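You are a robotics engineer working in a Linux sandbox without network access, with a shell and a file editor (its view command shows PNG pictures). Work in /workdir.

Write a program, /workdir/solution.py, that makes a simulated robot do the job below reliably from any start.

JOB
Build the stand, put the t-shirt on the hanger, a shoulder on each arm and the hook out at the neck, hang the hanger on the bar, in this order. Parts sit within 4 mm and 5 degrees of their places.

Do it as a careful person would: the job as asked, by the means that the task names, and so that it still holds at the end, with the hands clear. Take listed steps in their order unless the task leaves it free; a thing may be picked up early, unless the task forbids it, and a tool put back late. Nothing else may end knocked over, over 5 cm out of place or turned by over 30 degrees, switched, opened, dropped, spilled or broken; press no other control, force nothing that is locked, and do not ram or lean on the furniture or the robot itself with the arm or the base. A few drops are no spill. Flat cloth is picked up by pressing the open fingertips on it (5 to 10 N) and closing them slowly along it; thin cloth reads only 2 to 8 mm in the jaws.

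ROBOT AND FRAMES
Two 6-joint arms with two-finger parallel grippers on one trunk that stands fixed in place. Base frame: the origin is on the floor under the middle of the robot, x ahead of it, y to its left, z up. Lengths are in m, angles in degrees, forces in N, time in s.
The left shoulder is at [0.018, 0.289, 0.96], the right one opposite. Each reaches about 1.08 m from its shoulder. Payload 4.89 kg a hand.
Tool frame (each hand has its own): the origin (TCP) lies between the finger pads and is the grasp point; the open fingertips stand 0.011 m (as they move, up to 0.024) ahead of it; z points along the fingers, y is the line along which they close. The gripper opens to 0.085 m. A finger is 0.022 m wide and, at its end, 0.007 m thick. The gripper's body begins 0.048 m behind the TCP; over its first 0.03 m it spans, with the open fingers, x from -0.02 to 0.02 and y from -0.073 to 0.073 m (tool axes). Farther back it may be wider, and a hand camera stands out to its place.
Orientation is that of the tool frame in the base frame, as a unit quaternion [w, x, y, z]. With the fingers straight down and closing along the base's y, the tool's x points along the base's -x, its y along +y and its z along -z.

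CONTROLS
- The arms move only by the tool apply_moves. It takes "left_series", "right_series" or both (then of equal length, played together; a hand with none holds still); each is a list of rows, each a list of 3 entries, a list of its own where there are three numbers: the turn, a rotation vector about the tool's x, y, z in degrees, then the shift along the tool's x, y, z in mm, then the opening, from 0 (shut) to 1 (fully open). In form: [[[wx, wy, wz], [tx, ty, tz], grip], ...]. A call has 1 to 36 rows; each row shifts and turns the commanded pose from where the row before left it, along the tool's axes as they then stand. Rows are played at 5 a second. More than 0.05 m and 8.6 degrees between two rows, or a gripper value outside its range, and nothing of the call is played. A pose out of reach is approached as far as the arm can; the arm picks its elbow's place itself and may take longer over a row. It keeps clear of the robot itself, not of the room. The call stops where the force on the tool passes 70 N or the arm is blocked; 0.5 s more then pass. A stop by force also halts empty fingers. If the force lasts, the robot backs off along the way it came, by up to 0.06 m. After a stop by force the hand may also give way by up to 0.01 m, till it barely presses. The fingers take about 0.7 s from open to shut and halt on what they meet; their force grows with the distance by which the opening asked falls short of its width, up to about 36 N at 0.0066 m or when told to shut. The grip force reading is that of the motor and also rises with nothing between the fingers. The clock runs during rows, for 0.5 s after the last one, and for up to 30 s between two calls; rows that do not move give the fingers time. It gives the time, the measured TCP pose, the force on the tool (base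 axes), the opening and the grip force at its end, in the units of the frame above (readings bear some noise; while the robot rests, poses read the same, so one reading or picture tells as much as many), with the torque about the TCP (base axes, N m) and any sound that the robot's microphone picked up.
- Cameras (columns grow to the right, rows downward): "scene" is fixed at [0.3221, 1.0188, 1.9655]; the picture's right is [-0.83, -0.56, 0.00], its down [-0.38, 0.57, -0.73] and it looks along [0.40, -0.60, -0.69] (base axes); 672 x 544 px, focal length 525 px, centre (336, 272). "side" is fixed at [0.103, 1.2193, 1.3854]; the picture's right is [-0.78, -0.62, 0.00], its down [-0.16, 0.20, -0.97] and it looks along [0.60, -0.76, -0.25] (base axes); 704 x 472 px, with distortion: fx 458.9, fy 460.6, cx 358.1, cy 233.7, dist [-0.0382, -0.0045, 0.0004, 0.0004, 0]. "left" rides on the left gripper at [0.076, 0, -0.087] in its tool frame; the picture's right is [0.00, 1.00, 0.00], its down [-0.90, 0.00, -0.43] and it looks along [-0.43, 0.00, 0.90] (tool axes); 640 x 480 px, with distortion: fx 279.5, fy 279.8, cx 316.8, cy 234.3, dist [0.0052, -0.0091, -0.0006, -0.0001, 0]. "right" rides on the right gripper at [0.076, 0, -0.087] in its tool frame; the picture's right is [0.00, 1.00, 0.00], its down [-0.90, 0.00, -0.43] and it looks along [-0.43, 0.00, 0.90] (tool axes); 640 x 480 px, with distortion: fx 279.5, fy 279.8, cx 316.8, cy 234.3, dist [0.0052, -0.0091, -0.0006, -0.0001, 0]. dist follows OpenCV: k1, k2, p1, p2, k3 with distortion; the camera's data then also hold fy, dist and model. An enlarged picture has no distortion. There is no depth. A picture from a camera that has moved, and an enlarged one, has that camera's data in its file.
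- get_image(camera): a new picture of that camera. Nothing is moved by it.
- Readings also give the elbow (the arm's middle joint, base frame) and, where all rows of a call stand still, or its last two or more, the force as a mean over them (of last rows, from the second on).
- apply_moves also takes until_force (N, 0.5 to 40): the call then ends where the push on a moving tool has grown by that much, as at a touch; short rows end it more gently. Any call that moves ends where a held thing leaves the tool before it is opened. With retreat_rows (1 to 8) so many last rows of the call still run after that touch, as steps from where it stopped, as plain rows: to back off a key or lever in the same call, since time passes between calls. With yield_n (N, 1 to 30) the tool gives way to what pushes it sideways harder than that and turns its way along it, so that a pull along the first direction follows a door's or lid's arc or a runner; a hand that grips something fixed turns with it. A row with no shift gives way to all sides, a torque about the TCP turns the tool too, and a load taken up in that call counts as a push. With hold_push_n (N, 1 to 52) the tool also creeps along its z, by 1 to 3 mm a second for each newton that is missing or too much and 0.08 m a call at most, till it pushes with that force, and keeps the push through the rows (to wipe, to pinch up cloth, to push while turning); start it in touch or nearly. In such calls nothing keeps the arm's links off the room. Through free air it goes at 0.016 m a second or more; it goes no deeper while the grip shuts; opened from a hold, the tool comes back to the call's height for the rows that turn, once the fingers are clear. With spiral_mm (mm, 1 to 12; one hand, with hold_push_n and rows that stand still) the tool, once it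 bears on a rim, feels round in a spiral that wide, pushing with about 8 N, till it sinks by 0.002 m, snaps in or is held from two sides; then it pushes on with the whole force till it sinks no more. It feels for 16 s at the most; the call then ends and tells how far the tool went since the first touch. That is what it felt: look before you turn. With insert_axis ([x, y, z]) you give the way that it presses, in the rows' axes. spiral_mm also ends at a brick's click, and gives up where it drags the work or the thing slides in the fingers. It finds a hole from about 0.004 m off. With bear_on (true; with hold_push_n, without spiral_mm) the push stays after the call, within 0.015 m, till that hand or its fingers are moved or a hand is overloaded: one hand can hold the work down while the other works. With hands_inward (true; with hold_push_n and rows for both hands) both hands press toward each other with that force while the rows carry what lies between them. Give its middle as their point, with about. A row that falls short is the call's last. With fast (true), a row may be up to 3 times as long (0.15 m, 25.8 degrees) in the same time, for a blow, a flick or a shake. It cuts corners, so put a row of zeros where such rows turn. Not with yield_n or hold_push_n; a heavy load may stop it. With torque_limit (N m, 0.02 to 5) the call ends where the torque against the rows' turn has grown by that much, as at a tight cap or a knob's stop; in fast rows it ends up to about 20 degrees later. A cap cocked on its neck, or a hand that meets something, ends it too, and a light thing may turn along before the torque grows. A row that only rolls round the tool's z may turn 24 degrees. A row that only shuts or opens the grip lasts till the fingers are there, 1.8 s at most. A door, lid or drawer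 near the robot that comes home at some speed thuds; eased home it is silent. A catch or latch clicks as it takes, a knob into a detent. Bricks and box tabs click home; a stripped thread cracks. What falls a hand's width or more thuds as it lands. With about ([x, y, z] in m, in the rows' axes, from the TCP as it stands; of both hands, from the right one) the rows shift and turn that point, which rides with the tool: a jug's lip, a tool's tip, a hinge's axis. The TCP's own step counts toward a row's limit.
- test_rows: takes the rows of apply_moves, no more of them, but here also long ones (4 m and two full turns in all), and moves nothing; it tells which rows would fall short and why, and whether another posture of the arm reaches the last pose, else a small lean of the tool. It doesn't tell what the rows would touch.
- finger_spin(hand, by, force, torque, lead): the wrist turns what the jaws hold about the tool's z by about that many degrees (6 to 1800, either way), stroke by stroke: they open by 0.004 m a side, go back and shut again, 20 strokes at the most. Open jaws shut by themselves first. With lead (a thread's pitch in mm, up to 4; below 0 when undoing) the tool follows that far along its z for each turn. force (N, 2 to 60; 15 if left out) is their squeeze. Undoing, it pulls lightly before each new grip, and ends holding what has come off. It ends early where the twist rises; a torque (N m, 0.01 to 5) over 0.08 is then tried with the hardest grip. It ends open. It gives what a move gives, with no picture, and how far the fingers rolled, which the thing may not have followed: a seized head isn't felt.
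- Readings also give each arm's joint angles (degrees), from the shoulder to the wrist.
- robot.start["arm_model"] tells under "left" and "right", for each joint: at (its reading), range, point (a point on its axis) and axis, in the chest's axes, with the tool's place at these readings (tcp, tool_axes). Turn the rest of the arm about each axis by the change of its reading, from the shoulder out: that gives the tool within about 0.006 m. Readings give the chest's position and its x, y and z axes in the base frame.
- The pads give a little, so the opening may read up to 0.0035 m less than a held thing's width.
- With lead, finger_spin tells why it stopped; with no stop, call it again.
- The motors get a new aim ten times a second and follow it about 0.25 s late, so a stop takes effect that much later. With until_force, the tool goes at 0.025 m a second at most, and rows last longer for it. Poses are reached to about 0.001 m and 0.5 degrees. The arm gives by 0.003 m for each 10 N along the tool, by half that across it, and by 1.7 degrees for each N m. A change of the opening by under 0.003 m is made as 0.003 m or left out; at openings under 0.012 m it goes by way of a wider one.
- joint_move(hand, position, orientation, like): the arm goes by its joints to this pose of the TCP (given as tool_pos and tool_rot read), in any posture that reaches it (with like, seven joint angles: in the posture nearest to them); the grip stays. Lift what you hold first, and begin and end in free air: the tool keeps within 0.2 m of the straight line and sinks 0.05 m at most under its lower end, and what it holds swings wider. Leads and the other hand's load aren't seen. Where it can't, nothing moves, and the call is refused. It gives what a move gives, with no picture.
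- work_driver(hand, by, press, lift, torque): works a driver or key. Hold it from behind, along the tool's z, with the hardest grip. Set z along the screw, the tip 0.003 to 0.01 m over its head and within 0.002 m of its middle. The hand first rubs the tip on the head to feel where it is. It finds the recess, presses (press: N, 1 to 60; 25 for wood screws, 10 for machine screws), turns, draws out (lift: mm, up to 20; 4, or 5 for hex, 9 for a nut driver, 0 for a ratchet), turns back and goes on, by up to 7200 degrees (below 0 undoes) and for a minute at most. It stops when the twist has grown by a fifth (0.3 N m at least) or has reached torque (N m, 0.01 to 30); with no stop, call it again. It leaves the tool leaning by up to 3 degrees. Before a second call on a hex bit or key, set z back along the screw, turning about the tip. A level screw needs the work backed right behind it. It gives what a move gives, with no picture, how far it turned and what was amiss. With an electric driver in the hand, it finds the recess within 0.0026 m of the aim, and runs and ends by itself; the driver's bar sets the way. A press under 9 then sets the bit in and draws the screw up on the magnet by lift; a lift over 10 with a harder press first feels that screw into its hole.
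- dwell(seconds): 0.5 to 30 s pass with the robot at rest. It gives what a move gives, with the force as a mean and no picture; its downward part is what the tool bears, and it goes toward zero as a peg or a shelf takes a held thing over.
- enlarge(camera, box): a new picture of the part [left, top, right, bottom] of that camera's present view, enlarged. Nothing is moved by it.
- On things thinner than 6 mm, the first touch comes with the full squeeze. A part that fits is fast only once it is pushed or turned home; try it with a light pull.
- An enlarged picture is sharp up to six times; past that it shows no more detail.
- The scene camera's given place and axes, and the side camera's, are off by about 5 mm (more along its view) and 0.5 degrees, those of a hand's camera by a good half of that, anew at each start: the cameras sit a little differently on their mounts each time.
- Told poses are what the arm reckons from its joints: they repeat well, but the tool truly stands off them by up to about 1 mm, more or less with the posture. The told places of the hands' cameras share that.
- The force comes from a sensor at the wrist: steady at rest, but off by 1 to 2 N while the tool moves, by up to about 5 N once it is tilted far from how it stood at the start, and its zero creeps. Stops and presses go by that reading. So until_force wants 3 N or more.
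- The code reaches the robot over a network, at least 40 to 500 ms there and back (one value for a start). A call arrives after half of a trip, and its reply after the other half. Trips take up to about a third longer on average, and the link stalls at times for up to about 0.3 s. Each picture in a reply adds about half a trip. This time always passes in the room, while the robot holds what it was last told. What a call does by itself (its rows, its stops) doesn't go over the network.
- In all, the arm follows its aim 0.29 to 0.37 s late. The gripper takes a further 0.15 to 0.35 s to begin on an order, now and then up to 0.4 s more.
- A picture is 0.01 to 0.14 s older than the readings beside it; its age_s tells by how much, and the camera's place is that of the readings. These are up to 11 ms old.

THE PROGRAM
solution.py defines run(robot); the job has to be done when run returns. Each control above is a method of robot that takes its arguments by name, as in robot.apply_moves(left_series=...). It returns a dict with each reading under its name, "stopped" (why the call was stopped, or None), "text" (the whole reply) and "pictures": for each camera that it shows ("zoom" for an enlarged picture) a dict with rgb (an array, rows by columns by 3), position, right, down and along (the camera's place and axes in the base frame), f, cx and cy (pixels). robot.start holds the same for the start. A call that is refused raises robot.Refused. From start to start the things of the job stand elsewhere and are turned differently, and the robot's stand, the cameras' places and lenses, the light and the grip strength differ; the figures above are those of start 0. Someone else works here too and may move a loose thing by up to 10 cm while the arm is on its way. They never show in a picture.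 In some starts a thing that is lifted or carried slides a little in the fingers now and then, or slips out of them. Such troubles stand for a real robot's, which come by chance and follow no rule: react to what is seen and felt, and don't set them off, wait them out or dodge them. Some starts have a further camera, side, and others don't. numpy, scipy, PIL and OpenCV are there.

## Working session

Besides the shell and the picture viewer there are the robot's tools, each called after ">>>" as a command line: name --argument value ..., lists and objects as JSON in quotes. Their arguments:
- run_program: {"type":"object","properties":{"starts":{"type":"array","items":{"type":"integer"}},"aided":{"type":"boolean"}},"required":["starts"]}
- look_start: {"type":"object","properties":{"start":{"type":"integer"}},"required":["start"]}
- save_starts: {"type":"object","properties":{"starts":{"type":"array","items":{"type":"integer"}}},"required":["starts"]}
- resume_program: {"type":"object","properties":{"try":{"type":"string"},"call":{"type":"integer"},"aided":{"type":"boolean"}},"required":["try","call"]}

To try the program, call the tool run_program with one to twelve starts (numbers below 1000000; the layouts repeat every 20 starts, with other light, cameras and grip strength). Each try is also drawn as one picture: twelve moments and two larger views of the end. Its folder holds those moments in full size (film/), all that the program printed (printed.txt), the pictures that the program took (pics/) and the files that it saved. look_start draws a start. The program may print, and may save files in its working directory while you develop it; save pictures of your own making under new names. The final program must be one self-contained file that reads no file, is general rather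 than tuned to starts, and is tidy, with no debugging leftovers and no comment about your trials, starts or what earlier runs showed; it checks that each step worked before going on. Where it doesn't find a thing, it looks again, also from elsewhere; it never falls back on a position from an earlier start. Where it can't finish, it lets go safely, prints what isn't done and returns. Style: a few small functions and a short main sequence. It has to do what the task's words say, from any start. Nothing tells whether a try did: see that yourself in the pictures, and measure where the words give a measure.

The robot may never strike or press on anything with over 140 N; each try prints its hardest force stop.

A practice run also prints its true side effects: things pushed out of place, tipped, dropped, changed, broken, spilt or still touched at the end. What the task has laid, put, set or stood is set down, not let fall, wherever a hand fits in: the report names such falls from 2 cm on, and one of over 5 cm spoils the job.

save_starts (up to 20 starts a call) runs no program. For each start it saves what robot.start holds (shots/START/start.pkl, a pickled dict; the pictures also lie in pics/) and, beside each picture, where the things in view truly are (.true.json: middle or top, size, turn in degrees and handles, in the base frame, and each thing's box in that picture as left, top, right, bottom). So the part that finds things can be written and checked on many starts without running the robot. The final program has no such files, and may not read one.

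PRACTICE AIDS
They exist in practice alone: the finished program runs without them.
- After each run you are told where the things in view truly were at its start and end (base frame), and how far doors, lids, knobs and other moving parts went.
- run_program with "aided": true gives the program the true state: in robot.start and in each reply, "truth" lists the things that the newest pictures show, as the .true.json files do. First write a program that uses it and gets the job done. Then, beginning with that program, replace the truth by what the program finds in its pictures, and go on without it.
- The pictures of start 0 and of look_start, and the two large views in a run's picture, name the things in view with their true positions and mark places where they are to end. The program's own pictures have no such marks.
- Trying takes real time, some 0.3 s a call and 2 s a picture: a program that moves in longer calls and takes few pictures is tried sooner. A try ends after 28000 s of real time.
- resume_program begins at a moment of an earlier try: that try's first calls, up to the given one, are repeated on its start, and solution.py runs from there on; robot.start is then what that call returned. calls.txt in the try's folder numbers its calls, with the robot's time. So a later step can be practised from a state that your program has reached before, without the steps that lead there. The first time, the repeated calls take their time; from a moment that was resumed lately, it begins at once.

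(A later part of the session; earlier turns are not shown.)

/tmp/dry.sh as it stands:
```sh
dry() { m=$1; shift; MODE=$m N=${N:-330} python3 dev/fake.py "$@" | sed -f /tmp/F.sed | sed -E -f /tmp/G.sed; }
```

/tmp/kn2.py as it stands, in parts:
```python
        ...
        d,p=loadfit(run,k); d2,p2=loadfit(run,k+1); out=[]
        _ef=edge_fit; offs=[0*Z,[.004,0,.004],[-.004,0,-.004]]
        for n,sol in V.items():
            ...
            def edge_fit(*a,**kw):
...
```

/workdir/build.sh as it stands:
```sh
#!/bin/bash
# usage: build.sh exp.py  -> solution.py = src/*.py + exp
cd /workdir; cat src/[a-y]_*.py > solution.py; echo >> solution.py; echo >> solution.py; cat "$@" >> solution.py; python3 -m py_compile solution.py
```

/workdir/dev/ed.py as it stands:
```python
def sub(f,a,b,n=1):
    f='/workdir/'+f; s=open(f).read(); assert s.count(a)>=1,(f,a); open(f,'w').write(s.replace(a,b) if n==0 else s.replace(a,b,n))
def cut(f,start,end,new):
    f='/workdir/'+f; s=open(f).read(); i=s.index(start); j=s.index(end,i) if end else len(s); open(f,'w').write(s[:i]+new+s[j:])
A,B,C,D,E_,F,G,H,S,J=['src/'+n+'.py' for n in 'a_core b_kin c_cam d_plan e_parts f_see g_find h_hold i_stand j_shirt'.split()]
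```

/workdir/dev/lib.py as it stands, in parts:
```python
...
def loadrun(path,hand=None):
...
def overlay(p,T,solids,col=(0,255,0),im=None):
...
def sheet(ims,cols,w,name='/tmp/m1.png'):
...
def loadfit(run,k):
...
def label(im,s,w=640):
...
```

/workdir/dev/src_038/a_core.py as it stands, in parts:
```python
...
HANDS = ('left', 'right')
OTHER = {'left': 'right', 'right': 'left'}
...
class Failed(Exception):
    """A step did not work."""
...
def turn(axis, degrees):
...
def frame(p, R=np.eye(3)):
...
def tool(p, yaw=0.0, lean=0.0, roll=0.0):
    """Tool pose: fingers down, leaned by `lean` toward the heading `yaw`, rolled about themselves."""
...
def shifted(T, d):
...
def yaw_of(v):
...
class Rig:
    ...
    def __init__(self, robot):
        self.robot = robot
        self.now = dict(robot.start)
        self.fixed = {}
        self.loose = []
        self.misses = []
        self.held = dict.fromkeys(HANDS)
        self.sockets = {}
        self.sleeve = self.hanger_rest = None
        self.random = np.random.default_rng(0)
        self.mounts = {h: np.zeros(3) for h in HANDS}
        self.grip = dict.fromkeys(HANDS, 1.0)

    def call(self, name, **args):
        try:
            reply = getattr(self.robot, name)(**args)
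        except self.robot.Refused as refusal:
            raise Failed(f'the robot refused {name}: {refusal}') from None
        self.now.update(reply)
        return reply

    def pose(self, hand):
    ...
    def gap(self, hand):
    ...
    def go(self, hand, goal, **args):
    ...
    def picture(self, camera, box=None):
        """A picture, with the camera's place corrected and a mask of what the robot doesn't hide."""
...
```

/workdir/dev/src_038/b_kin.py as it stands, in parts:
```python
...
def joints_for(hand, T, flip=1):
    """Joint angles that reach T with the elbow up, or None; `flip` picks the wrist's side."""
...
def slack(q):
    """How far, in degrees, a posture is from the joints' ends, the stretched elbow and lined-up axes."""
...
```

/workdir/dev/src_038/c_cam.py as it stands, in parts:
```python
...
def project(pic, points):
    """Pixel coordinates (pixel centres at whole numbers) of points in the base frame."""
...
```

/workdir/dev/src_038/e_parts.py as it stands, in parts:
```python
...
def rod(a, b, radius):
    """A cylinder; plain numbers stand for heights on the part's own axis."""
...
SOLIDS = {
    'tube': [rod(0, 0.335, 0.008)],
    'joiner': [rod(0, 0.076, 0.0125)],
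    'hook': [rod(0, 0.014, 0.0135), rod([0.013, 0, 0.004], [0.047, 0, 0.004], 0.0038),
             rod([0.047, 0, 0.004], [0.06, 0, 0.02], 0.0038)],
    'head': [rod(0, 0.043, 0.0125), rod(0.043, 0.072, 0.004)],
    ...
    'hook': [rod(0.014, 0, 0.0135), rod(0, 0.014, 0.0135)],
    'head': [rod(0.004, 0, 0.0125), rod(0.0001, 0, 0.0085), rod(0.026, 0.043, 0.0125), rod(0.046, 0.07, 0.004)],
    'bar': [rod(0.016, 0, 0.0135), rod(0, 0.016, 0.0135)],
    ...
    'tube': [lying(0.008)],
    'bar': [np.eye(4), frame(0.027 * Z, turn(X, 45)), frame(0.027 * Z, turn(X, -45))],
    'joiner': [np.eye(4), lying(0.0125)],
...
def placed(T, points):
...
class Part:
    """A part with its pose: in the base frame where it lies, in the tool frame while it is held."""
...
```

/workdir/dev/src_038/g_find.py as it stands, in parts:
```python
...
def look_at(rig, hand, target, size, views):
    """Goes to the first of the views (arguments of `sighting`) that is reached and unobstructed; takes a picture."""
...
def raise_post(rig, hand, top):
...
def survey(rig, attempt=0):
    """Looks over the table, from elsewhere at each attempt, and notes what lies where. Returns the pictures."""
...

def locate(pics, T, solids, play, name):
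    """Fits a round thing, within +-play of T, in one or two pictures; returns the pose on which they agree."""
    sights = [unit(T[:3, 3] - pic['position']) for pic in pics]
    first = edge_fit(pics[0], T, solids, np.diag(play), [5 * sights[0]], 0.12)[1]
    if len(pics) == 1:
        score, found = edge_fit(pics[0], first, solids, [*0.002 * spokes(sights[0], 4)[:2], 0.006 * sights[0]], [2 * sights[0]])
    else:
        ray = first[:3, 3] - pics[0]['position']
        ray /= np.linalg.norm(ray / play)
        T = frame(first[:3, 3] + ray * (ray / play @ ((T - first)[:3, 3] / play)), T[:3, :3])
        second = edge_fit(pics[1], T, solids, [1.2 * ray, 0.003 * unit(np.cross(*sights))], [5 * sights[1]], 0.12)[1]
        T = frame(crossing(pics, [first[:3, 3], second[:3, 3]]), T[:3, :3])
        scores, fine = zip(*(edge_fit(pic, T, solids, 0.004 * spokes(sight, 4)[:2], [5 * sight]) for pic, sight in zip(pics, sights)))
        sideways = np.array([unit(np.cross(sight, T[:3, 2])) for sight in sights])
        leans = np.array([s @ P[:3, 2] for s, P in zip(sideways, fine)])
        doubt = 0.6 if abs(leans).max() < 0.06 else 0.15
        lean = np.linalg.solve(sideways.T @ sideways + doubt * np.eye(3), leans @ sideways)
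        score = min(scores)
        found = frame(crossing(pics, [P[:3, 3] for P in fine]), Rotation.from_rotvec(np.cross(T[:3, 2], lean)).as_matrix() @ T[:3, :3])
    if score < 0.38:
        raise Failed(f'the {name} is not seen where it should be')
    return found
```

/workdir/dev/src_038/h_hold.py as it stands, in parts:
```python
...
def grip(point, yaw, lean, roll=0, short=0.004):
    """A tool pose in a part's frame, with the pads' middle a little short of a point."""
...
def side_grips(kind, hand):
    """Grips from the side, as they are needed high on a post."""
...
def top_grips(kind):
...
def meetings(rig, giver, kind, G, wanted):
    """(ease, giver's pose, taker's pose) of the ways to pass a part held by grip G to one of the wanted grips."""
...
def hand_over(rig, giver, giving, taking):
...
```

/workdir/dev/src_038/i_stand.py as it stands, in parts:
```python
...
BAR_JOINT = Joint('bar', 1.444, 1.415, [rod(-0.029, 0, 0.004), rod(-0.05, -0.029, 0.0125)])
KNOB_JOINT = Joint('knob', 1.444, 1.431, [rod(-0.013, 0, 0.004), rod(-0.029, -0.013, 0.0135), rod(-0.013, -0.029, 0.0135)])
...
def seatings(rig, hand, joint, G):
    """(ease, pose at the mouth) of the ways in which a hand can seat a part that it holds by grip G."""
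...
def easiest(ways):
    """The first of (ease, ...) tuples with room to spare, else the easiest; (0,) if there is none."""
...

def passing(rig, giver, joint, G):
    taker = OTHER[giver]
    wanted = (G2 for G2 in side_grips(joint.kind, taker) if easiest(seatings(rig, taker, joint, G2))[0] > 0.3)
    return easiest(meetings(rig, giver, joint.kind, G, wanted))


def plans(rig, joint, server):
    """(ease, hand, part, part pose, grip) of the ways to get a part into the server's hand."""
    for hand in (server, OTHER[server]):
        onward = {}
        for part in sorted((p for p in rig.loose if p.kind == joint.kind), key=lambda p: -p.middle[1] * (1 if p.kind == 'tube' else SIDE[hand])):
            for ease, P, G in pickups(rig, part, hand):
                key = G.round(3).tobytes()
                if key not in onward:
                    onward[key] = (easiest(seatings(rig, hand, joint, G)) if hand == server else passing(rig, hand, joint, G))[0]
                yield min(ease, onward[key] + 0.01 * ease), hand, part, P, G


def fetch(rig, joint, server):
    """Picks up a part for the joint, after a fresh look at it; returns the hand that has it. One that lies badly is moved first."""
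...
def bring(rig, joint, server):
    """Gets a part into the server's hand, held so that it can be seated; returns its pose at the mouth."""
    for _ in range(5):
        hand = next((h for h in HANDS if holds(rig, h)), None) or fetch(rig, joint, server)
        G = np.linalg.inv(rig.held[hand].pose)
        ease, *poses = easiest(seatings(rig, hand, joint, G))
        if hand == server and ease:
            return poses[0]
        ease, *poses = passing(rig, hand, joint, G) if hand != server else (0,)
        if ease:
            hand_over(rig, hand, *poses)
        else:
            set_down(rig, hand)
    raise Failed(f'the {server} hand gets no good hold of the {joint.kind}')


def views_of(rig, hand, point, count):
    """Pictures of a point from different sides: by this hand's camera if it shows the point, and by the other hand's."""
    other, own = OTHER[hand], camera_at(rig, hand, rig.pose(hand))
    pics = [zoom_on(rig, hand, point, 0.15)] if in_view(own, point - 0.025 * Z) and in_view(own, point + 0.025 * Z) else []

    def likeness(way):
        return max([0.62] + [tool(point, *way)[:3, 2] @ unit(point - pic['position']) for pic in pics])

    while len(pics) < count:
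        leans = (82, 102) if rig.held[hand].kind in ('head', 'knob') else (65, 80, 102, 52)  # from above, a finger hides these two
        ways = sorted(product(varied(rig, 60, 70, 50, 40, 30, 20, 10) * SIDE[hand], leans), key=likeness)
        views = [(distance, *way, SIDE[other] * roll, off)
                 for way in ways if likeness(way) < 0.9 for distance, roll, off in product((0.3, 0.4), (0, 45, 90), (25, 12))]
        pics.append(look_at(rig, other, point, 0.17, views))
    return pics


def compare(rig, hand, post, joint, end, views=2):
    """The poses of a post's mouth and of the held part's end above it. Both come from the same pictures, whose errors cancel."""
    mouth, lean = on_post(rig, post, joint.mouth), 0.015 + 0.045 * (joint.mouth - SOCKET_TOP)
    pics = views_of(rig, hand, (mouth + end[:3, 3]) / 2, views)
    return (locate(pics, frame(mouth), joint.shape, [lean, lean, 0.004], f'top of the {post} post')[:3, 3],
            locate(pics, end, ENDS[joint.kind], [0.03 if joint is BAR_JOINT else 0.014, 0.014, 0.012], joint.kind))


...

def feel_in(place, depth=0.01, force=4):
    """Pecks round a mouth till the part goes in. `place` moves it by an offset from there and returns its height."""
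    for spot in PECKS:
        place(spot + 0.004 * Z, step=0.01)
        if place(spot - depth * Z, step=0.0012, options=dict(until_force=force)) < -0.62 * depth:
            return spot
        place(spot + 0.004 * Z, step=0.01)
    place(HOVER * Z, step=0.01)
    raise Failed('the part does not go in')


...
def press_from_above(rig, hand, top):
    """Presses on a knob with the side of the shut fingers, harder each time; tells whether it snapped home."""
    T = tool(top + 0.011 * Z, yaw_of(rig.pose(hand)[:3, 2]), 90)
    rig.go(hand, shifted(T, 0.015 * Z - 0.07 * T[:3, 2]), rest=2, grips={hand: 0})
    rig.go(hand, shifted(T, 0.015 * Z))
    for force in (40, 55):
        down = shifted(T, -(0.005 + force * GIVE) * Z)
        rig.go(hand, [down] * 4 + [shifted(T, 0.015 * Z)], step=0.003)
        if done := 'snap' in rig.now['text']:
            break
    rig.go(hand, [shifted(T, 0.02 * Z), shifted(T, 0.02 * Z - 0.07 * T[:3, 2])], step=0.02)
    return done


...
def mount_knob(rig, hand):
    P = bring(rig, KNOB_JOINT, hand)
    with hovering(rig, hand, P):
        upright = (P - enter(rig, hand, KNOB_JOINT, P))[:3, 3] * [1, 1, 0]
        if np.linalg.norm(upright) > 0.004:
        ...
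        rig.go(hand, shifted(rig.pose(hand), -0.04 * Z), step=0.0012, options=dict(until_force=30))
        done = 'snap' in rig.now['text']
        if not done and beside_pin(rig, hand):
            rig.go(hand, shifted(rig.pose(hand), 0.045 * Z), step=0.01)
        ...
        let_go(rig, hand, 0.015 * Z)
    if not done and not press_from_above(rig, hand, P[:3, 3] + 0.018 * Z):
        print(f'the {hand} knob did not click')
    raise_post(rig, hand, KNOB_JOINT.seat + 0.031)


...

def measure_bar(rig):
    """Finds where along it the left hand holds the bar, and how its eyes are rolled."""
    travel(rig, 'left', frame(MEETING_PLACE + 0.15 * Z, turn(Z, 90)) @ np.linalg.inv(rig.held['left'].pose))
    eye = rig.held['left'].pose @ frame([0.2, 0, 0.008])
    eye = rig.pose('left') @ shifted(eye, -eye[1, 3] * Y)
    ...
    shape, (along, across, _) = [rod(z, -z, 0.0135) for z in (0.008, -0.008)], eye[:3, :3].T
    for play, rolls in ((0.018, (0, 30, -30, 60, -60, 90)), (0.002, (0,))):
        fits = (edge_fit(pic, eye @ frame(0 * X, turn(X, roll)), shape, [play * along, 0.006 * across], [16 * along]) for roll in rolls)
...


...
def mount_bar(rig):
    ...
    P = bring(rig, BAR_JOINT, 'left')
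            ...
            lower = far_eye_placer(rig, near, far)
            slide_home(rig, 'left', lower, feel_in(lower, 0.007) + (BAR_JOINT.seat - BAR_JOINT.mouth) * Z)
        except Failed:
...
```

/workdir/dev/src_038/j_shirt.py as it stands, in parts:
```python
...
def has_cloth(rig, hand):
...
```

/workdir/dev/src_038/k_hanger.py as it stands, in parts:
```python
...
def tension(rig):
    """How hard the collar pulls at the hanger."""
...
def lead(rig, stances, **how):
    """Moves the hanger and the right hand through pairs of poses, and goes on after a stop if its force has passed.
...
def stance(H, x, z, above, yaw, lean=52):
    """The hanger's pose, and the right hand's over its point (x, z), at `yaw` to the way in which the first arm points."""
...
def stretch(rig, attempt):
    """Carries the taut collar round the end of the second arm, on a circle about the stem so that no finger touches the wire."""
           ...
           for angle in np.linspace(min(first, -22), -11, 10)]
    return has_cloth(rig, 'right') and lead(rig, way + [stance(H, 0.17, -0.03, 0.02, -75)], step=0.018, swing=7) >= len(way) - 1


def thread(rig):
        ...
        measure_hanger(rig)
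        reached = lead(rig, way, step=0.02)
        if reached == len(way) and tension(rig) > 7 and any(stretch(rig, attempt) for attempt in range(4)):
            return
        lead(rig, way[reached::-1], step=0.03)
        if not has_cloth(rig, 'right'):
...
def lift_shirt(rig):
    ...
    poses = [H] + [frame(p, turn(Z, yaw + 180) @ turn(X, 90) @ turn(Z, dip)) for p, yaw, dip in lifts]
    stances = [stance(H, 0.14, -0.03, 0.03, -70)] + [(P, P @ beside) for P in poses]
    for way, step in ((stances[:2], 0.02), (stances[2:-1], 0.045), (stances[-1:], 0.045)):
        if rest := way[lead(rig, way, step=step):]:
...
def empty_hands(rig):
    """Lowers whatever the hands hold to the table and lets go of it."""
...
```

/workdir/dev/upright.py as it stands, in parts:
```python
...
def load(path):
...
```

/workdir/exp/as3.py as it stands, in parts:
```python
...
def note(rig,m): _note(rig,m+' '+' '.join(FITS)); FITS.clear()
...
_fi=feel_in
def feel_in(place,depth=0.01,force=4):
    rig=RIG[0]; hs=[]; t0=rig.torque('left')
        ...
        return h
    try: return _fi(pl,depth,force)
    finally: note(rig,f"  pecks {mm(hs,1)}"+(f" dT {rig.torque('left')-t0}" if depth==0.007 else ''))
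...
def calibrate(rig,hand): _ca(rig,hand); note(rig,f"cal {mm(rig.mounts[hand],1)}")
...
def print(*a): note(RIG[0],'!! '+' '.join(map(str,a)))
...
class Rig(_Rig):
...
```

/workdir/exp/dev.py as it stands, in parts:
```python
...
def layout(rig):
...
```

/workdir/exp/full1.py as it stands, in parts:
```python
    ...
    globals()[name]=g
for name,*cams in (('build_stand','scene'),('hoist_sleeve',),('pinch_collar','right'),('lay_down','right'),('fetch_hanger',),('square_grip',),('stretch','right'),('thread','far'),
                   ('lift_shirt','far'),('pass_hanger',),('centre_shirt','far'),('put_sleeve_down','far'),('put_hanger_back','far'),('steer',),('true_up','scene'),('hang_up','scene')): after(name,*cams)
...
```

```bash
cd /workdir && python3 - <<'E'
exec(open('dev/ed.py').read())
sub(G,'''def locate(pics, T, solids, play, name):
    """Fits a round thing, within +-play of T, in one or two pictures; returns the pose on which they agree."""''','''def locate(pics, T, solids, play, name, clues=()):
    """Fits a round thing, within +-play of T, in one or two pictures; returns the pose on which they agree.

    The clues are further edges that tell the thing from look-alikes in the second picture."""''')
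sub(G,"second = edge_fit(pics[1], T, solids, [","second = edge_fit(pics[1], T, [*solids, *clues], [")
sub(E_,", rod(0.026, 0.043, 0.0125), rod(0.046, 0.07, 0.004)]",", rod(0.026, 0.043, 0.0125)]")
sub(S,"look_at(rig, other, point, 0.17, views)","look_at(rig, other, point, 0.19, views)")
sub(S,'''    return (locate(pics, frame(mouth)''','''    dome = SOLIDS['knob'][-1:] if joint is KNOB_JOINT else []
    return (locate(pics, frame(mouth)''')
sub(S,"0.014, 0.012], joint.kind))","0.014, 0.012], joint.kind, dome))")
E
sed -i "s/^V=.*/V={'clue':ENDS['knob']}/; s/,'h')/,'h',SOLIDS['knob'][-1:])/; s/offs=\[0\*Z,/offs=[0*Z,[.006,0,.006],[0,0,.007],/" /tmp/kn2.py; python3 /tmp/kn2.py '038_*' & python3 /tmp/kn2.py '034_*' | grep -v -- '-0.3[0-9]$' > /tmp/o2.txt; wait; cat /tmp/o2.txt
```

```text
342 103 clue 0.68[-0.3,0.4,-1.2]1.4 0.68[-0.4,0.4,-1.2]1.6 0.68[-0.5,0.4,-1.2]1.6 0.68[-0.5,0.2,-1.3]2.1 0.68[-0.4,0.2,-1.4]2.1 -0.07
342 111 clue 0.77[0.8,-0.9,0.3]0.7 0.76[1.1,-0.8,0.5]1.3 0.77[1.1,-0.9,0.4]1.1 0.77[1.1,-0.8,0.4]1.3 0.77[1.0,-0.8,0.4]1.4 -0.08
344 111 clue 0.69[1.2,-0.4,1.0]0.6 0.68[1.2,-0.3,1.0]0.9 0.69[1.3,-0.6,1.0]0.5 0.68[1.3,-0.4,0.9]0.8 0.69[1.2,-0.4,1.0]0.9 -0.07
344 119 clue 0.85[-1.4,-1.1,-2.2]1.7 0.85[-1.4,-1.1,-2.1]1.7 0.85[-1.4,-1.1,-2.2]1.7 0.85[-1.5,-1.1,-2.2]1.7 0.85[-1.5,-1.1,-2.2]1.6 -0.07
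344 127 clue 0.81[-0.3,-0.4,-0.0]0.8 0.81[-0.3,-0.4,-0.0]0.5 0.82[-0.4,0.1,-0.0]0.5 0.81[-0.2,-0.4,-0.0]0.2 0.81[-0.2,-0.4,0.0]0.2 -0.07
345 111 clue 0.69[1.1,0.5,-1.0]1.1 0.69[1.2,0.5,-1.0]1.1 0.69[1.1,0.5,-1.0]1.1 0.69[1.2,0.5,-1.0]1.1 0.70[1.1,0.5,-1.0]1.1 -0.08
345 119 clue 0.80[2.1,1.2,-0.2]0.3 0.80[2.0,1.2,-0.3]0.5 0.80[2.1,1.2,-0.2]0.3 0.80[2.0,1.2,-0.3]0.3 0.80[2.0,1.3,-0.4]0.7 -0.08
345 127 clue 0.80[-0.6,0.1,-0.1]1.1 0.78[-0.4,0.2,0.0]2.0 0.80[-0.7,0.1,-0.1]1.4 0.79[-0.4,0.2,-0.0]0.9 0.80[-0.6,0.1,-0.1]1.3 -0.09
348 103 clue 0.72[-0.7,-1.3,-1.5]1.3 0.72[-0.9,-1.2,-1.6]1.4 0.72[-0.7,-1.3,-1.5]1.3 0.72[-0.9,-1.4,-1.6]1.4 0.72[-1.3,-1.2,-1.6]1.8 -0.08
348 111 clue 0.72[0.4,1.1,-0.7]2.1 0.73[0.5,1.2,-0.7]1.9 0.73[0.7,1.2,-0.7]1.4 0.73[0.5,1.1,-0.8]2.1 0.73[0.6,1.2,-0.8]1.5 -0.08
349 113 clue 0.68[-1.5,1.3,-2.7]0.7 0.68[-1.5,1.3,-2.8]1.0 0.67[-1.4,1.3,-2.7]0.8 0.68[-1.2,1.2,-2.7]0.7 0.68[-1.3,1.3,-2.7]0.9 -0.09
349 121 clue 0.76[-1.8,1.7,-0.1]2.3 0.75[-1.8,1.7,-0.1]2.4 0.75[-1.7,1.7,-0.0]2.3 0.76[-1.7,1.7,-0.1]2.1 0.76[-1.8,1.7,-0.1]2.3 -0.08
349 129 clue 0.73[-0.2,-0.1,0.0]0.4 0.73[-0.1,-0.1,0.2]0.9 0.73[-0.2,-0.1,0.1]1.4 0.73[-0.1,-0.0,0.2]0.8 0.73[-0.3,-0.1,0.2]1.2 -0.07
350 111 clue 0.78[-1.9,0.7,-1.7]1.4 0.78[-2.0,0.8,-1.7]1.6 0.78[-2.0,0.7,-1.7]1.5 0.78[-2.0,0.7,-1.6]1.4 0.78[-2.0,0.7,-1.7]1.4 -0.09
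350 119 clue 0.75[0.3,-1.4,-0.2]0.5 0.74[0.2,-1.3,-0.1]0.5 0.74[0.1,-1.4,-0.2]0.5 0.74[-0.1,-1.4,-0.5]1.7 0.74[-0.0,-1.4,-0.2]0.3 -0.08
351 111 clue 0.69[0.1,-0.5,-1.1]0.4 0.69[1.9,-0.8,2.2]0.5 0.69[1.9,-0.8,2.3]0.7 0.69[2.0,-0.7,2.2]0.8 0.70[-0.1,-0.5,-1.1]0.1 -0.09
351 119 clue 0.74[-2.0,0.1,-5.8]1.6 0.71[-1.5,0.3,-5.8]1.2 0.74[-2.1,0.2,-5.8]1.7 0.74[-1.9,0.4,-5.7]1.2 0.74[-2.1,0.1,-5.9]1.8 -0.09
351 127 clue 0.85[0.6,-0.8,-1.7]1.1 0.85[0.6,-0.9,-1.7]0.9 0.85[0.7,-0.8,-1.6]0.7 0.86[0.6,-0.7,-1.6]1.2 0.85[0.6,-0.7,-1.7]1.2 -0.09
351 135 clue 0.82[-0.5,0.3,-0.5]0.6 0.82[-0.5,0.3,-0.4]0.4 0.82[-0.5,0.3,-0.5]0.4 0.82[-0.5,0.4,-0.4]0.4 0.82[-0.5,0.4,-0.4]0.6 -0.09
313 111 clue 0.71[0.4,0.3,-1.2]0.2 0.72[0.5,0.2,-1.2]0.5 0.72[0.4,0.3,-1.3]0.2 0.71[0.1,0.4,-1.4]0.0 0.71[0.2,0.5,-1.3]0.0 -0.11
314 127 clue 0.73[1.8,-0.7,-0.2]1.3 0.73[1.8,-0.7,-0.1]1.3 0.73[1.8,-0.8,-0.1]1.3 0.73[1.8,-0.7,-0.2]1.3 0.73[1.4,-0.7,-0.2]1.5 -0.11
316 104 clue 0.71[-1.5,0.5,-2.3]1.1 0.72[-1.5,0.6,-2.5]0.9 0.71[-1.4,0.5,-2.3]1.4 0.71[-1.4,0.5,-2.4]1.0 0.71[-1.4,0.5,-2.3]1.4 -0.1
316 112 clue 0.82[0.2,-0.2,-1.5]0.8 0.82[0.2,-0.2,-1.5]0.8 0.82[0.2,-0.2,-1.5]1.0 0.82[0.2,-0.2,-1.5]0.9 0.82[0.3,-0.2,-1.5]0.8 -0.12
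316 120 clue 0.81[-0.8,-0.2,1.2]0.9 0.82[-0.8,-0.3,1.2]1.4 0.81[-0.8,-0.2,1.2]0.9 0.81[-0.9,-0.3,1.1]1.0 0.81[-0.7,-0.2,1.2]1.1 -0.13
317 103 clue 0.71[-0.5,-0.0,0.1]1.4 0.71[-0.4,0.2,0.1]3.8 0.69[-0.1,0.2,0.2]2.0 0.69[0.1,0.1,0.3]3.2 0.71[-0.3,0.3,0.1]3.8 -0.12
317 111 clue 0.80[0.1,2.3,-0.5]1.1 0.80[0.2,2.2,-0.5]0.0 0.80[0.4,2.3,-0.4]0.6 0.80[0.2,2.3,-0.4]1.1 0.80[0.3,2.3,-0.5]0.3 -0.12
318 119 clue 0.74[0.4,-0.8,-0.4]1.1 0.74[0.3,-0.8,-0.5]0.9 0.74[0.2,-0.8,-0.5]1.1 0.74[0.2,-0.9,-0.5]1.1 0.74[0.2,-0.9,-0.5]1.1 -0.1
319 123 clue 0.79[1.3,-0.8,-2.0]1.3 0.79[1.2,-0.8,-2.0]1.3 0.80[1.3,-0.7,-2.0]1.3 0.79[1.3,-0.7,-2.0]1.3 0.80[1.3,-0.7,-2.0]1.3 -0.14
319 131 clue 0.74[1.4,0.9,1.2]2.2 0.74[1.4,0.9,1.3]2.2 0.74[1.4,1.0,1.2]2.3 0.74[1.4,0.9,1.3]2.2 0.74[1.4,0.9,1.3]2.3 -0.11
325 127 clue 0.78[-0.9,0.2,-2.1]0.9 0.78[-0.9,0.3,-2.1]0.9 0.78[-0.9,0.3,-2.1]0.9 0.78[-0.9,0.2,-2.1]0.9 0.78[-0.9,0.2,-2.2]0.6 -0.11
328 103 clue 0.74[0.7,0.6,-1.5]0.5 0.74[0.6,0.5,-1.4]0.5 0.75[0.7,0.5,-1.4]0.5 0.74[0.6,0.5,-1.4]0.5 0.74[0.7,0.6,-1.5]0.5 -0.11
328 111 clue 0.80[2.5,-1.1,-0.8]0.6 0.80[2.4,-1.0,-0.8]0.4 0.79[2.3,-1.1,-0.7]0.2 0.80[2.3,-1.2,-0.7]0.4 0.80[2.3,-0.8,-0.8]0.4 -0.11
328 119 clue 0.79[-0.3,0.3,0.1]0.6 0.79[-0.3,0.2,0.1]0.4 0.79[-0.3,0.2,0.1]0.5 0.79[-0.4,0.3,0.1]0.6 0.78[-0.5,0.5,0.1]0.5 -0.11
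331 111 clue 0.85[-0.6,-1.1,-2.7]1.2 0.85[-0.6,-1.1,-2.8]1.4 0.86[-0.6,-1.1,-2.7]1.2 0.85[-0.6,-1.1,-2.7]1.0 0.85[-0.8,-0.8,-2.8]1.6 -0.11
```

```bash
cd /workdir && grep -h "stretch gaps" runs/038*/log.txt runs/034*/log.txt | cut -c11-150; python3 - <<'E'
exec(open('dev/lib.py').read())
ims=[]
for r in ('342','349','350'):
    f=sorted(glob.glob(f'runs/038_start{r}/*stretch_right.png'))[-1]; p=loadrun(f); H=p['tools'][0]@p['held']
    im=overlay(p,H,SOLIDS['hanger'])
    ims.append(label(im[170:350,260:500],r))
    f=sorted(glob.glob(f'runs/038_start{r}/*thread_far.png'))[-1]; p=loadrun(f)
    im=overlay(p,H,SOLIDS['hanger']); c=project(p,placed(H,[0.13,0,-0.03])).astype(int)
    ims.append(label(im[c[1]-90:c[1]+90,c[0]-120:c[0]+120],r))
sheet(ims,2,640)
E
```

```text
t=1059.1] stretch gaps 0.0099 0.0029 neckR [None] tcp [217,33,-58] FL [-9.89  1.88  7.92] -> True
t=1156.8] stretch gaps 0.0069 0.0 neckR [None] tcp [176,24,-36] FL [ 0.62 -1.9   0.18] -> True
t=1180.9] stretch gaps 0.0067 0.0016 neckR [None] tcp [175,25,-39] FL [ 5.24  1.13 -0.9 ] -> True
t=1031.2] stretch gaps 0.0068 0.0016 neckR [None] tcp [178,24,-38] FL [ 2.84  0.32 -0.22] -> True
t=1066.8] stretch gaps 0.0108 0.0016 neckR [None] tcp [206,30,-59] FL [-44.09  -0.74  20.4 ] -> True
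t=960.0] stretch gaps 0.0072 0.0016 neckR [None] tcp [178,24,-39] FL [3.07 0.9  0.85] -> True
t=1150.6] stretch gaps 0.0064 0.0016 neckR [None] tcp [178,26,-39] FL [ 3.05 -0.26 -1.76] -> True
t=1207.3] stretch gaps 0.0073 0.0016 neckR [None] tcp [175,26,-38] FL [ 2.22  0.54 -0.9 ] -> True
t=969.7] stretch gaps 0.0064 0.0017 neckR [None] tcp [176,25,-39] FL [ 3.66 -1.16 -0.8 ] -> True
t=1056.5] stretch gaps 0.0069 0.0016 neckR [None] tcp [175,25,-36] FL [ 4.35 -1.15 -1.29] -> True
t=966.9] stretch gaps 0.0072 0.0016 neckR [None] tcp [176,26,-38] FL [ 3.65 -0.95 -1.12] -> True
t=1218.3] stretch gaps 0.0072 0.0016 neckR [None] tcp [176,25,-38] FL [ 2.72 -0.17 -0.5 ] -> True
t=1062.7] stretch gaps 0.0072 0.0016 neckR [None] tcp [176,24,-38] FL [ 3.28 -0.37 -0.14] -> True
t=1145.2] stretch gaps 0.0073 0.0016 neckR [None] tcp [176,26,-38] FL [ 2.8   0.14 -0.32] -> True
t=1043.3] stretch gaps 0.0073 0.0016 neckR [None] tcp [176,24,-39] FL [ 2.39  0.82 -0.34] -> True
```

View /tmp/m1.png

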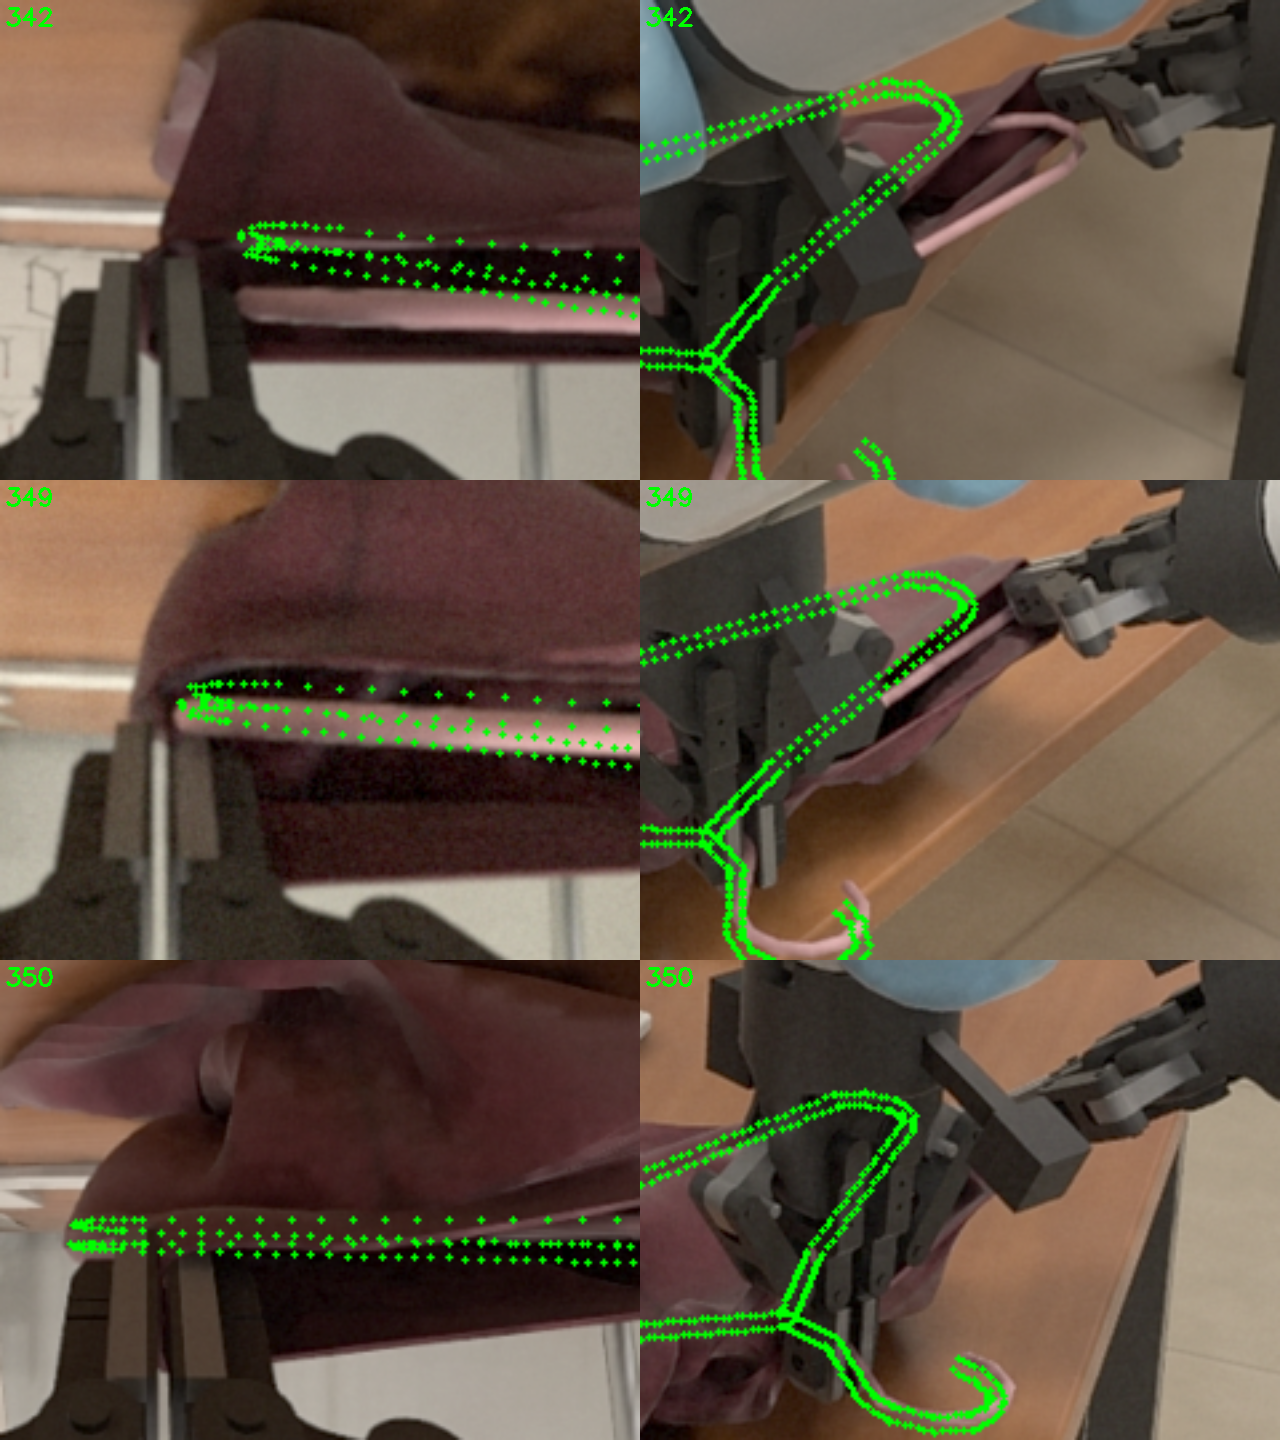

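```bash
cd /workdir && python3 - <<'E'
exec(open('dev/ed.py').read())
K='src/k_hanger.py'
sub(K,'''    return has_cloth(rig, 'right') and lead(rig, way + [stance(H, 0.17, -0.03, 0.02, -75)], step=0.018, swing=7) >= len(way) - 1
''','''    return has_cloth(rig, 'right') and lead(rig, way, step=0.018, swing=7) >= len(way) - 1


def free_tip(rig, gap):
    """The taut collar can drag the arm's tip along, which pries the left jaws wider than `gap`. Shakes it off."""
    for reach in (0.012, 0.02, 0.028):
        if rig.gap('left') > gap + 0.0012:
            rig.go('right', [shifted(rig.pose('right'), up * Z) for up in (-reach, reach, 0)], step=0.01, rest=1)
''')
sub(K,'''        reached = lead(rig, way, step=0.02)
        if reached == len(way) and tension(rig) > 7 and any(stretch(rig, attempt) for attempt in range(4)):
            return
''','''        gap, reached = rig.gap('left'), lead(rig, way, step=0.02)
        if reached == len(way) and tension(rig) > 7 and any(stretch(rig, attempt) for attempt in range(4)):
            return free_tip(rig, gap)
''')
sub(K,'''    stances = [stance(H, 0.14, -0.03, 0.03, -70)] + [(P, P @ beside) for P in poses]
    for way, step in ((stances[:2], 0.02), (stances[2:-1], 0.045), (stances[-1:], 0.045)):''','''    stances = [stance(H, 0.17, -0.03, 0.02, -75), stance(H, 0.14, -0.03, 0.03, -70)] + [(P, P @ beside) for P in poses]
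    for way, step in ((stances[:2], 0.014), (stances[2:3], 0.02), (stances[3:-1], 0.045), (stances[-1:], 0.045)):''')
sub(S,"def feel_in(place, depth=0.01, force=4):","def feel_in(place, depth=0.01, force=4, enough=0.62):")
sub(S,"< -0.62 * depth:","< -enough * depth:")
sub(S,"feel_in(lower, 0.007)","feel_in(lower, 0.007, enough=0.3)")
sub(E_,"'bar': [np.eye(4), frame(0.027","'bar': [np.eye(4), frame(0.016 * Z, turn(X, 180)), frame(0.027")
sub(A,"        self.now.update(reply)\n","        self.now.update(reply)\n        self.snaps += 'snap' in reply['text']\n")
sub(A,"        self.misses = []\n","        self.misses = []\n        self.snaps = 0\n")
sub(S,'''    """Presses on a knob with the side of the shut fingers, harder each time; tells whether it snapped home."""
    T = tool(top + 0.011 * Z, yaw_of(rig.pose(hand)[:3, 2]), 90)
''','''    """Presses on a knob with the side of the shut fingers, harder each time, till it snaps home."""
    T, snaps = tool(top + 0.011 * Z, yaw_of(rig.pose(hand)[:3, 2]), 90), rig.snaps
''')
sub(S,'''        if done := 'snap' in rig.now['text']:
''','''        if rig.snaps > snaps:
''')
sub(S,'''step=0.02)
    return done
''','''step=0.02)
''')
sub(S,'''    P = bring(rig, KNOB_JOINT, hand)
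''','''    P, snaps = bring(rig, KNOB_JOINT, hand), rig.snaps
''')
sub(S,'''        done = 'snap' in rig.now['text']
        if not done and beside_pin''','''        if rig.snaps == snaps and beside_pin''')
sub(S,'''    if not done and not press_from_above(rig, hand, P[:3, 3] + 0.018 * Z):
''','''    if rig.snaps == snaps:
        press_from_above(rig, hand, P[:3, 3] + 0.018 * Z)
    if rig.snaps == snaps:
''')
sub('exp/as3.py',"def feel_in(place,depth=0.01,force=4):","def feel_in(place,depth=0.01,force=4,**kw):")
sub('exp/as3.py',"_fi(pl,depth,force)","_fi(pl,depth,force,**kw)")
sub('exp/full1.py',"('stretch','right'),","('stretch','right','far'),")
E
python3 - <<'E'
exec(open('/workdir/dev/lib.py').read())
d,p=loadfit('038_start346',99)
for k in (84,85,86,87,92,99,100,106): 
    d=pickle.load(open(f'/workdir/runs/038_start346/fit{k:03d}.pkl','rb')); print(k,d['held']['left'] and np.linalg.inv(d['held']['left'][1])[:3].round(3).tolist())
E
awk '$2>786 && $2<835' runs/038_start346/calls.txt | paste - - - -
```

```text
84 None
85 None
86 [[0.985, 0.006, -0.175, 0.163], [-0.175, 0.006, -0.985, 0.001], [-0.005, 1.0, 0.007, 0.007]]
87 [[0.985, 0.006, -0.175, 0.163], [-0.175, 0.006, -0.985, 0.001], [-0.005, 1.0, 0.007, 0.007]]
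92 [[0.985, 0.006, -0.175, 0.164], [-0.17, -0.205, -0.964, 0.001], [-0.042, 0.979, -0.201, 0.008]]
99 [[0.985, 0.006, -0.175, 0.164], [-0.17, -0.205, -0.964, 0.001], [-0.042, 0.979, -0.201, 0.008]]
100 [[0.983, 0.007, -0.181, 0.16], [-0.181, -0.005, -0.983, 0.002], [-0.008, 1.0, -0.003, 0.009]]
106 [[0.983, 0.007, -0.181, 0.16], [-0.181, -0.005, -0.983, 0.002], [-0.008, 1.0, -0.003, 0.009]]
309 786.7 s apply_moves	310 788.6 s apply_moves	311 791.1 s apply_moves	312 794.8 s apply_moves
313 800.1 s apply_moves	314 801.7 s apply_moves	315 805.7 s apply_moves	316 807.4 s apply_moves
317 809.0 s apply_moves	318 813.1 s apply_moves	319 817.5 s apply_moves	320 817.8 s enlarge
321 818.7 s enlarge	322 820.0 s apply_moves	323 820.2 s enlarge	324 825.3 s apply_moves
325 829.4 s apply_moves	326 831.0 s apply_moves	327 832.9 s apply_moves	
```

```bash
cd /workdir && python3 - <<'E'
exec(open('dev/lib.py').read())
# how the left arm's slack at the bar's seat depends on the bar's roll in the hand
for base,yaw in (((.947,-.068),95),((.939,-.061),90),((.846,-.191),90),((.9,0),90)):
  for gy in (-100,-110,-120):
    G=grip([0.16,0,0.008],gy,90,90)
    P=frame([*base,1.444+0.025],turn(Z,yaw))
    print(base,gy,[round(slack(joints_for('left',P@frame(0.008*Z,turn(X,r))@frame(-0.008*Z)@G))) for r in (-45,-30,-20,-12,0,12,20,30,45)])
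E
```

```text
(0.947, -0.068) -100 [-100, -100, 5, 10, 9, -100, -100, -100, -100]
(0.947, -0.068) -110 [-100, -1, 13, 17, 15, 4, -100, -100, -100]
(0.947, -0.068) -120 [-100, -1, 13, 16, 16, 7, -100, -100, -100]
(0.939, -0.061) -100 [-100, -100, 8, 13, 12, -4, -100, -100, -100]
(0.939, -0.061) -110 [-100, -100, 11, 16, 15, 3, -100, -100, -100]
(0.939, -0.061) -120 [-100, -100, 6, 12, 12, 1, -100, -100, -100]
(0.846, -0.191) -100 [-100, 7, 17, 21, 20, 10, -100, -100, -100]
(0.846, -0.191) -110 [-100, 18, 25, 27, 26, 18, 7, -100, -100]
(0.846, -0.191) -120 [-100, 20, 26, 28, 27, 21, 12, -100, -100]
(0.9, 0) -100 [5, 28, 34, 37, 35, 28, 20, -100, -100]
(0.9, 0) -110 [6, 29, 35, 37, 36, 30, 22, 1, -100]
(0.9, 0) -120 [-6, 24, 31, 34, 34, 28, 21, 3, -100]
```

```bash
cd /workdir && python3 - <<'E'
exec(open('dev/ed.py').read())
sub(E_,"'bar': [np.eye(4), frame(0.016 * Z, turn(X, 180)), frame(0.027","'bar': [np.eye(4), frame(0.027")
sub(S,"(0, 30, -30, 60, -60, 90)","(0, 30, -30, -60, -90, -120)")
sub(S,'''def passing(rig, giver, joint, G):
    taker = OTHER[giver]
    wanted = (G2 for G2 in side_grips(joint.kind, taker) if easiest(seatings(rig, taker, joint, G2))[0] > 0.3)
    return easiest(meetings(rig, giver, joint.kind, G, wanted))
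''','''def passing(rig, giver, server, joint, G):
    """The easiest meeting that gives the server a grip for the joint. The server itself passes only the bar, to take it anew."""
    if giver == server:
        wanted = top_grips('bar') if joint is BAR_JOINT else []
    else:
        wanted = (G2 for G2 in side_grips(joint.kind, server) if easiest(seatings(rig, server, joint, G2))[0] > 0.3)
    return easiest(meetings(rig, giver, joint.kind, G, wanted))
''')
sub(S,"else passing(rig, hand, joint, G))[0]","else passing(rig, hand, server, joint, G))[0]")
sub(S,"passing(rig, hand, joint, G) if hand != server else (0,)","passing(rig, hand, server, joint, G)")
sub(S,'''    measure_bar(rig)
    with''','''    measure_bar(rig)
    if not any(seatings(rig, 'left', BAR_JOINT, np.linalg.inv(rig.held['left'].pose))):
        raise Failed('the bar is rolled too far in the hand')
    with''')
E
cat > exp/roll1.py <<'E'
def run(robot):
    rig=Rig(robot); L=layout(rig); r=[14,-35,60,90,-60,25,-80,14,40,-20,90,18][(L-1)%12]
    for hand in HANDS: calibrate(rig,hand)
    survey(rig)
    for hand in HANDS: raise_post(rig,hand,1.444)
    def roll(): G=np.linalg.inv(rig.held['left'].pose); return round(np.degrees(np.arctan2(-G[2,2],-G[1,2])),1),round(G[0,3],3)
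    try:
        h=fetch(rig,BAR_JOINT,'left'); G=np.linalg.inv(rig.held[h].pose)
        R=frame(0.008*Z,turn(X,r))@frame(-0.008*Z)
        if abs(r)>45:   # the giver turns instead
            rig.held[h]=Part('bar',rig.held[h].pose@R); G=np.linalg.inv(rig.held[h].pose); R=np.eye(4)
        e,*poses=easiest(meetings(rig,h,'bar',G,[R@g for g in side_grips('bar','left')]))
        note(rig,f'## roll {r} ease {e:.2f}')
        hand_over(rig,h,*poses); rig.held['left']=Part('bar',rig.held['left'].pose@R)
        measure_bar(rig); note(rig,f'## measured {roll()}')
        bring(rig,BAR_JOINT,'left'); measure_bar(rig); note(rig,f"## after {roll()} ok {any(seatings(rig,'left',BAR_JOINT,np.linalg.inv(rig.held['left'].pose)))}")
        empty_hands(rig)
    except Failed as e: note(rig,f'## FAILED {e}')
E
./build.sh exp/dev.py exp/as3.py exp/full1.py && . /tmp/dry.sh && N=200 dry full 0 6 && ./build.sh exp/dev.py exp/as3.py exp/roll1.py
```

```text
0 ok 946.1 calls 357 cpu 6 25 left things 0; s <hang_up> at 0.00 15 <true_up> the job is done

6 ok 942.1 calls 363 cpu 6 025 left things 0; s <hang_up> at 0.00 5 <true_up> the job is done
```

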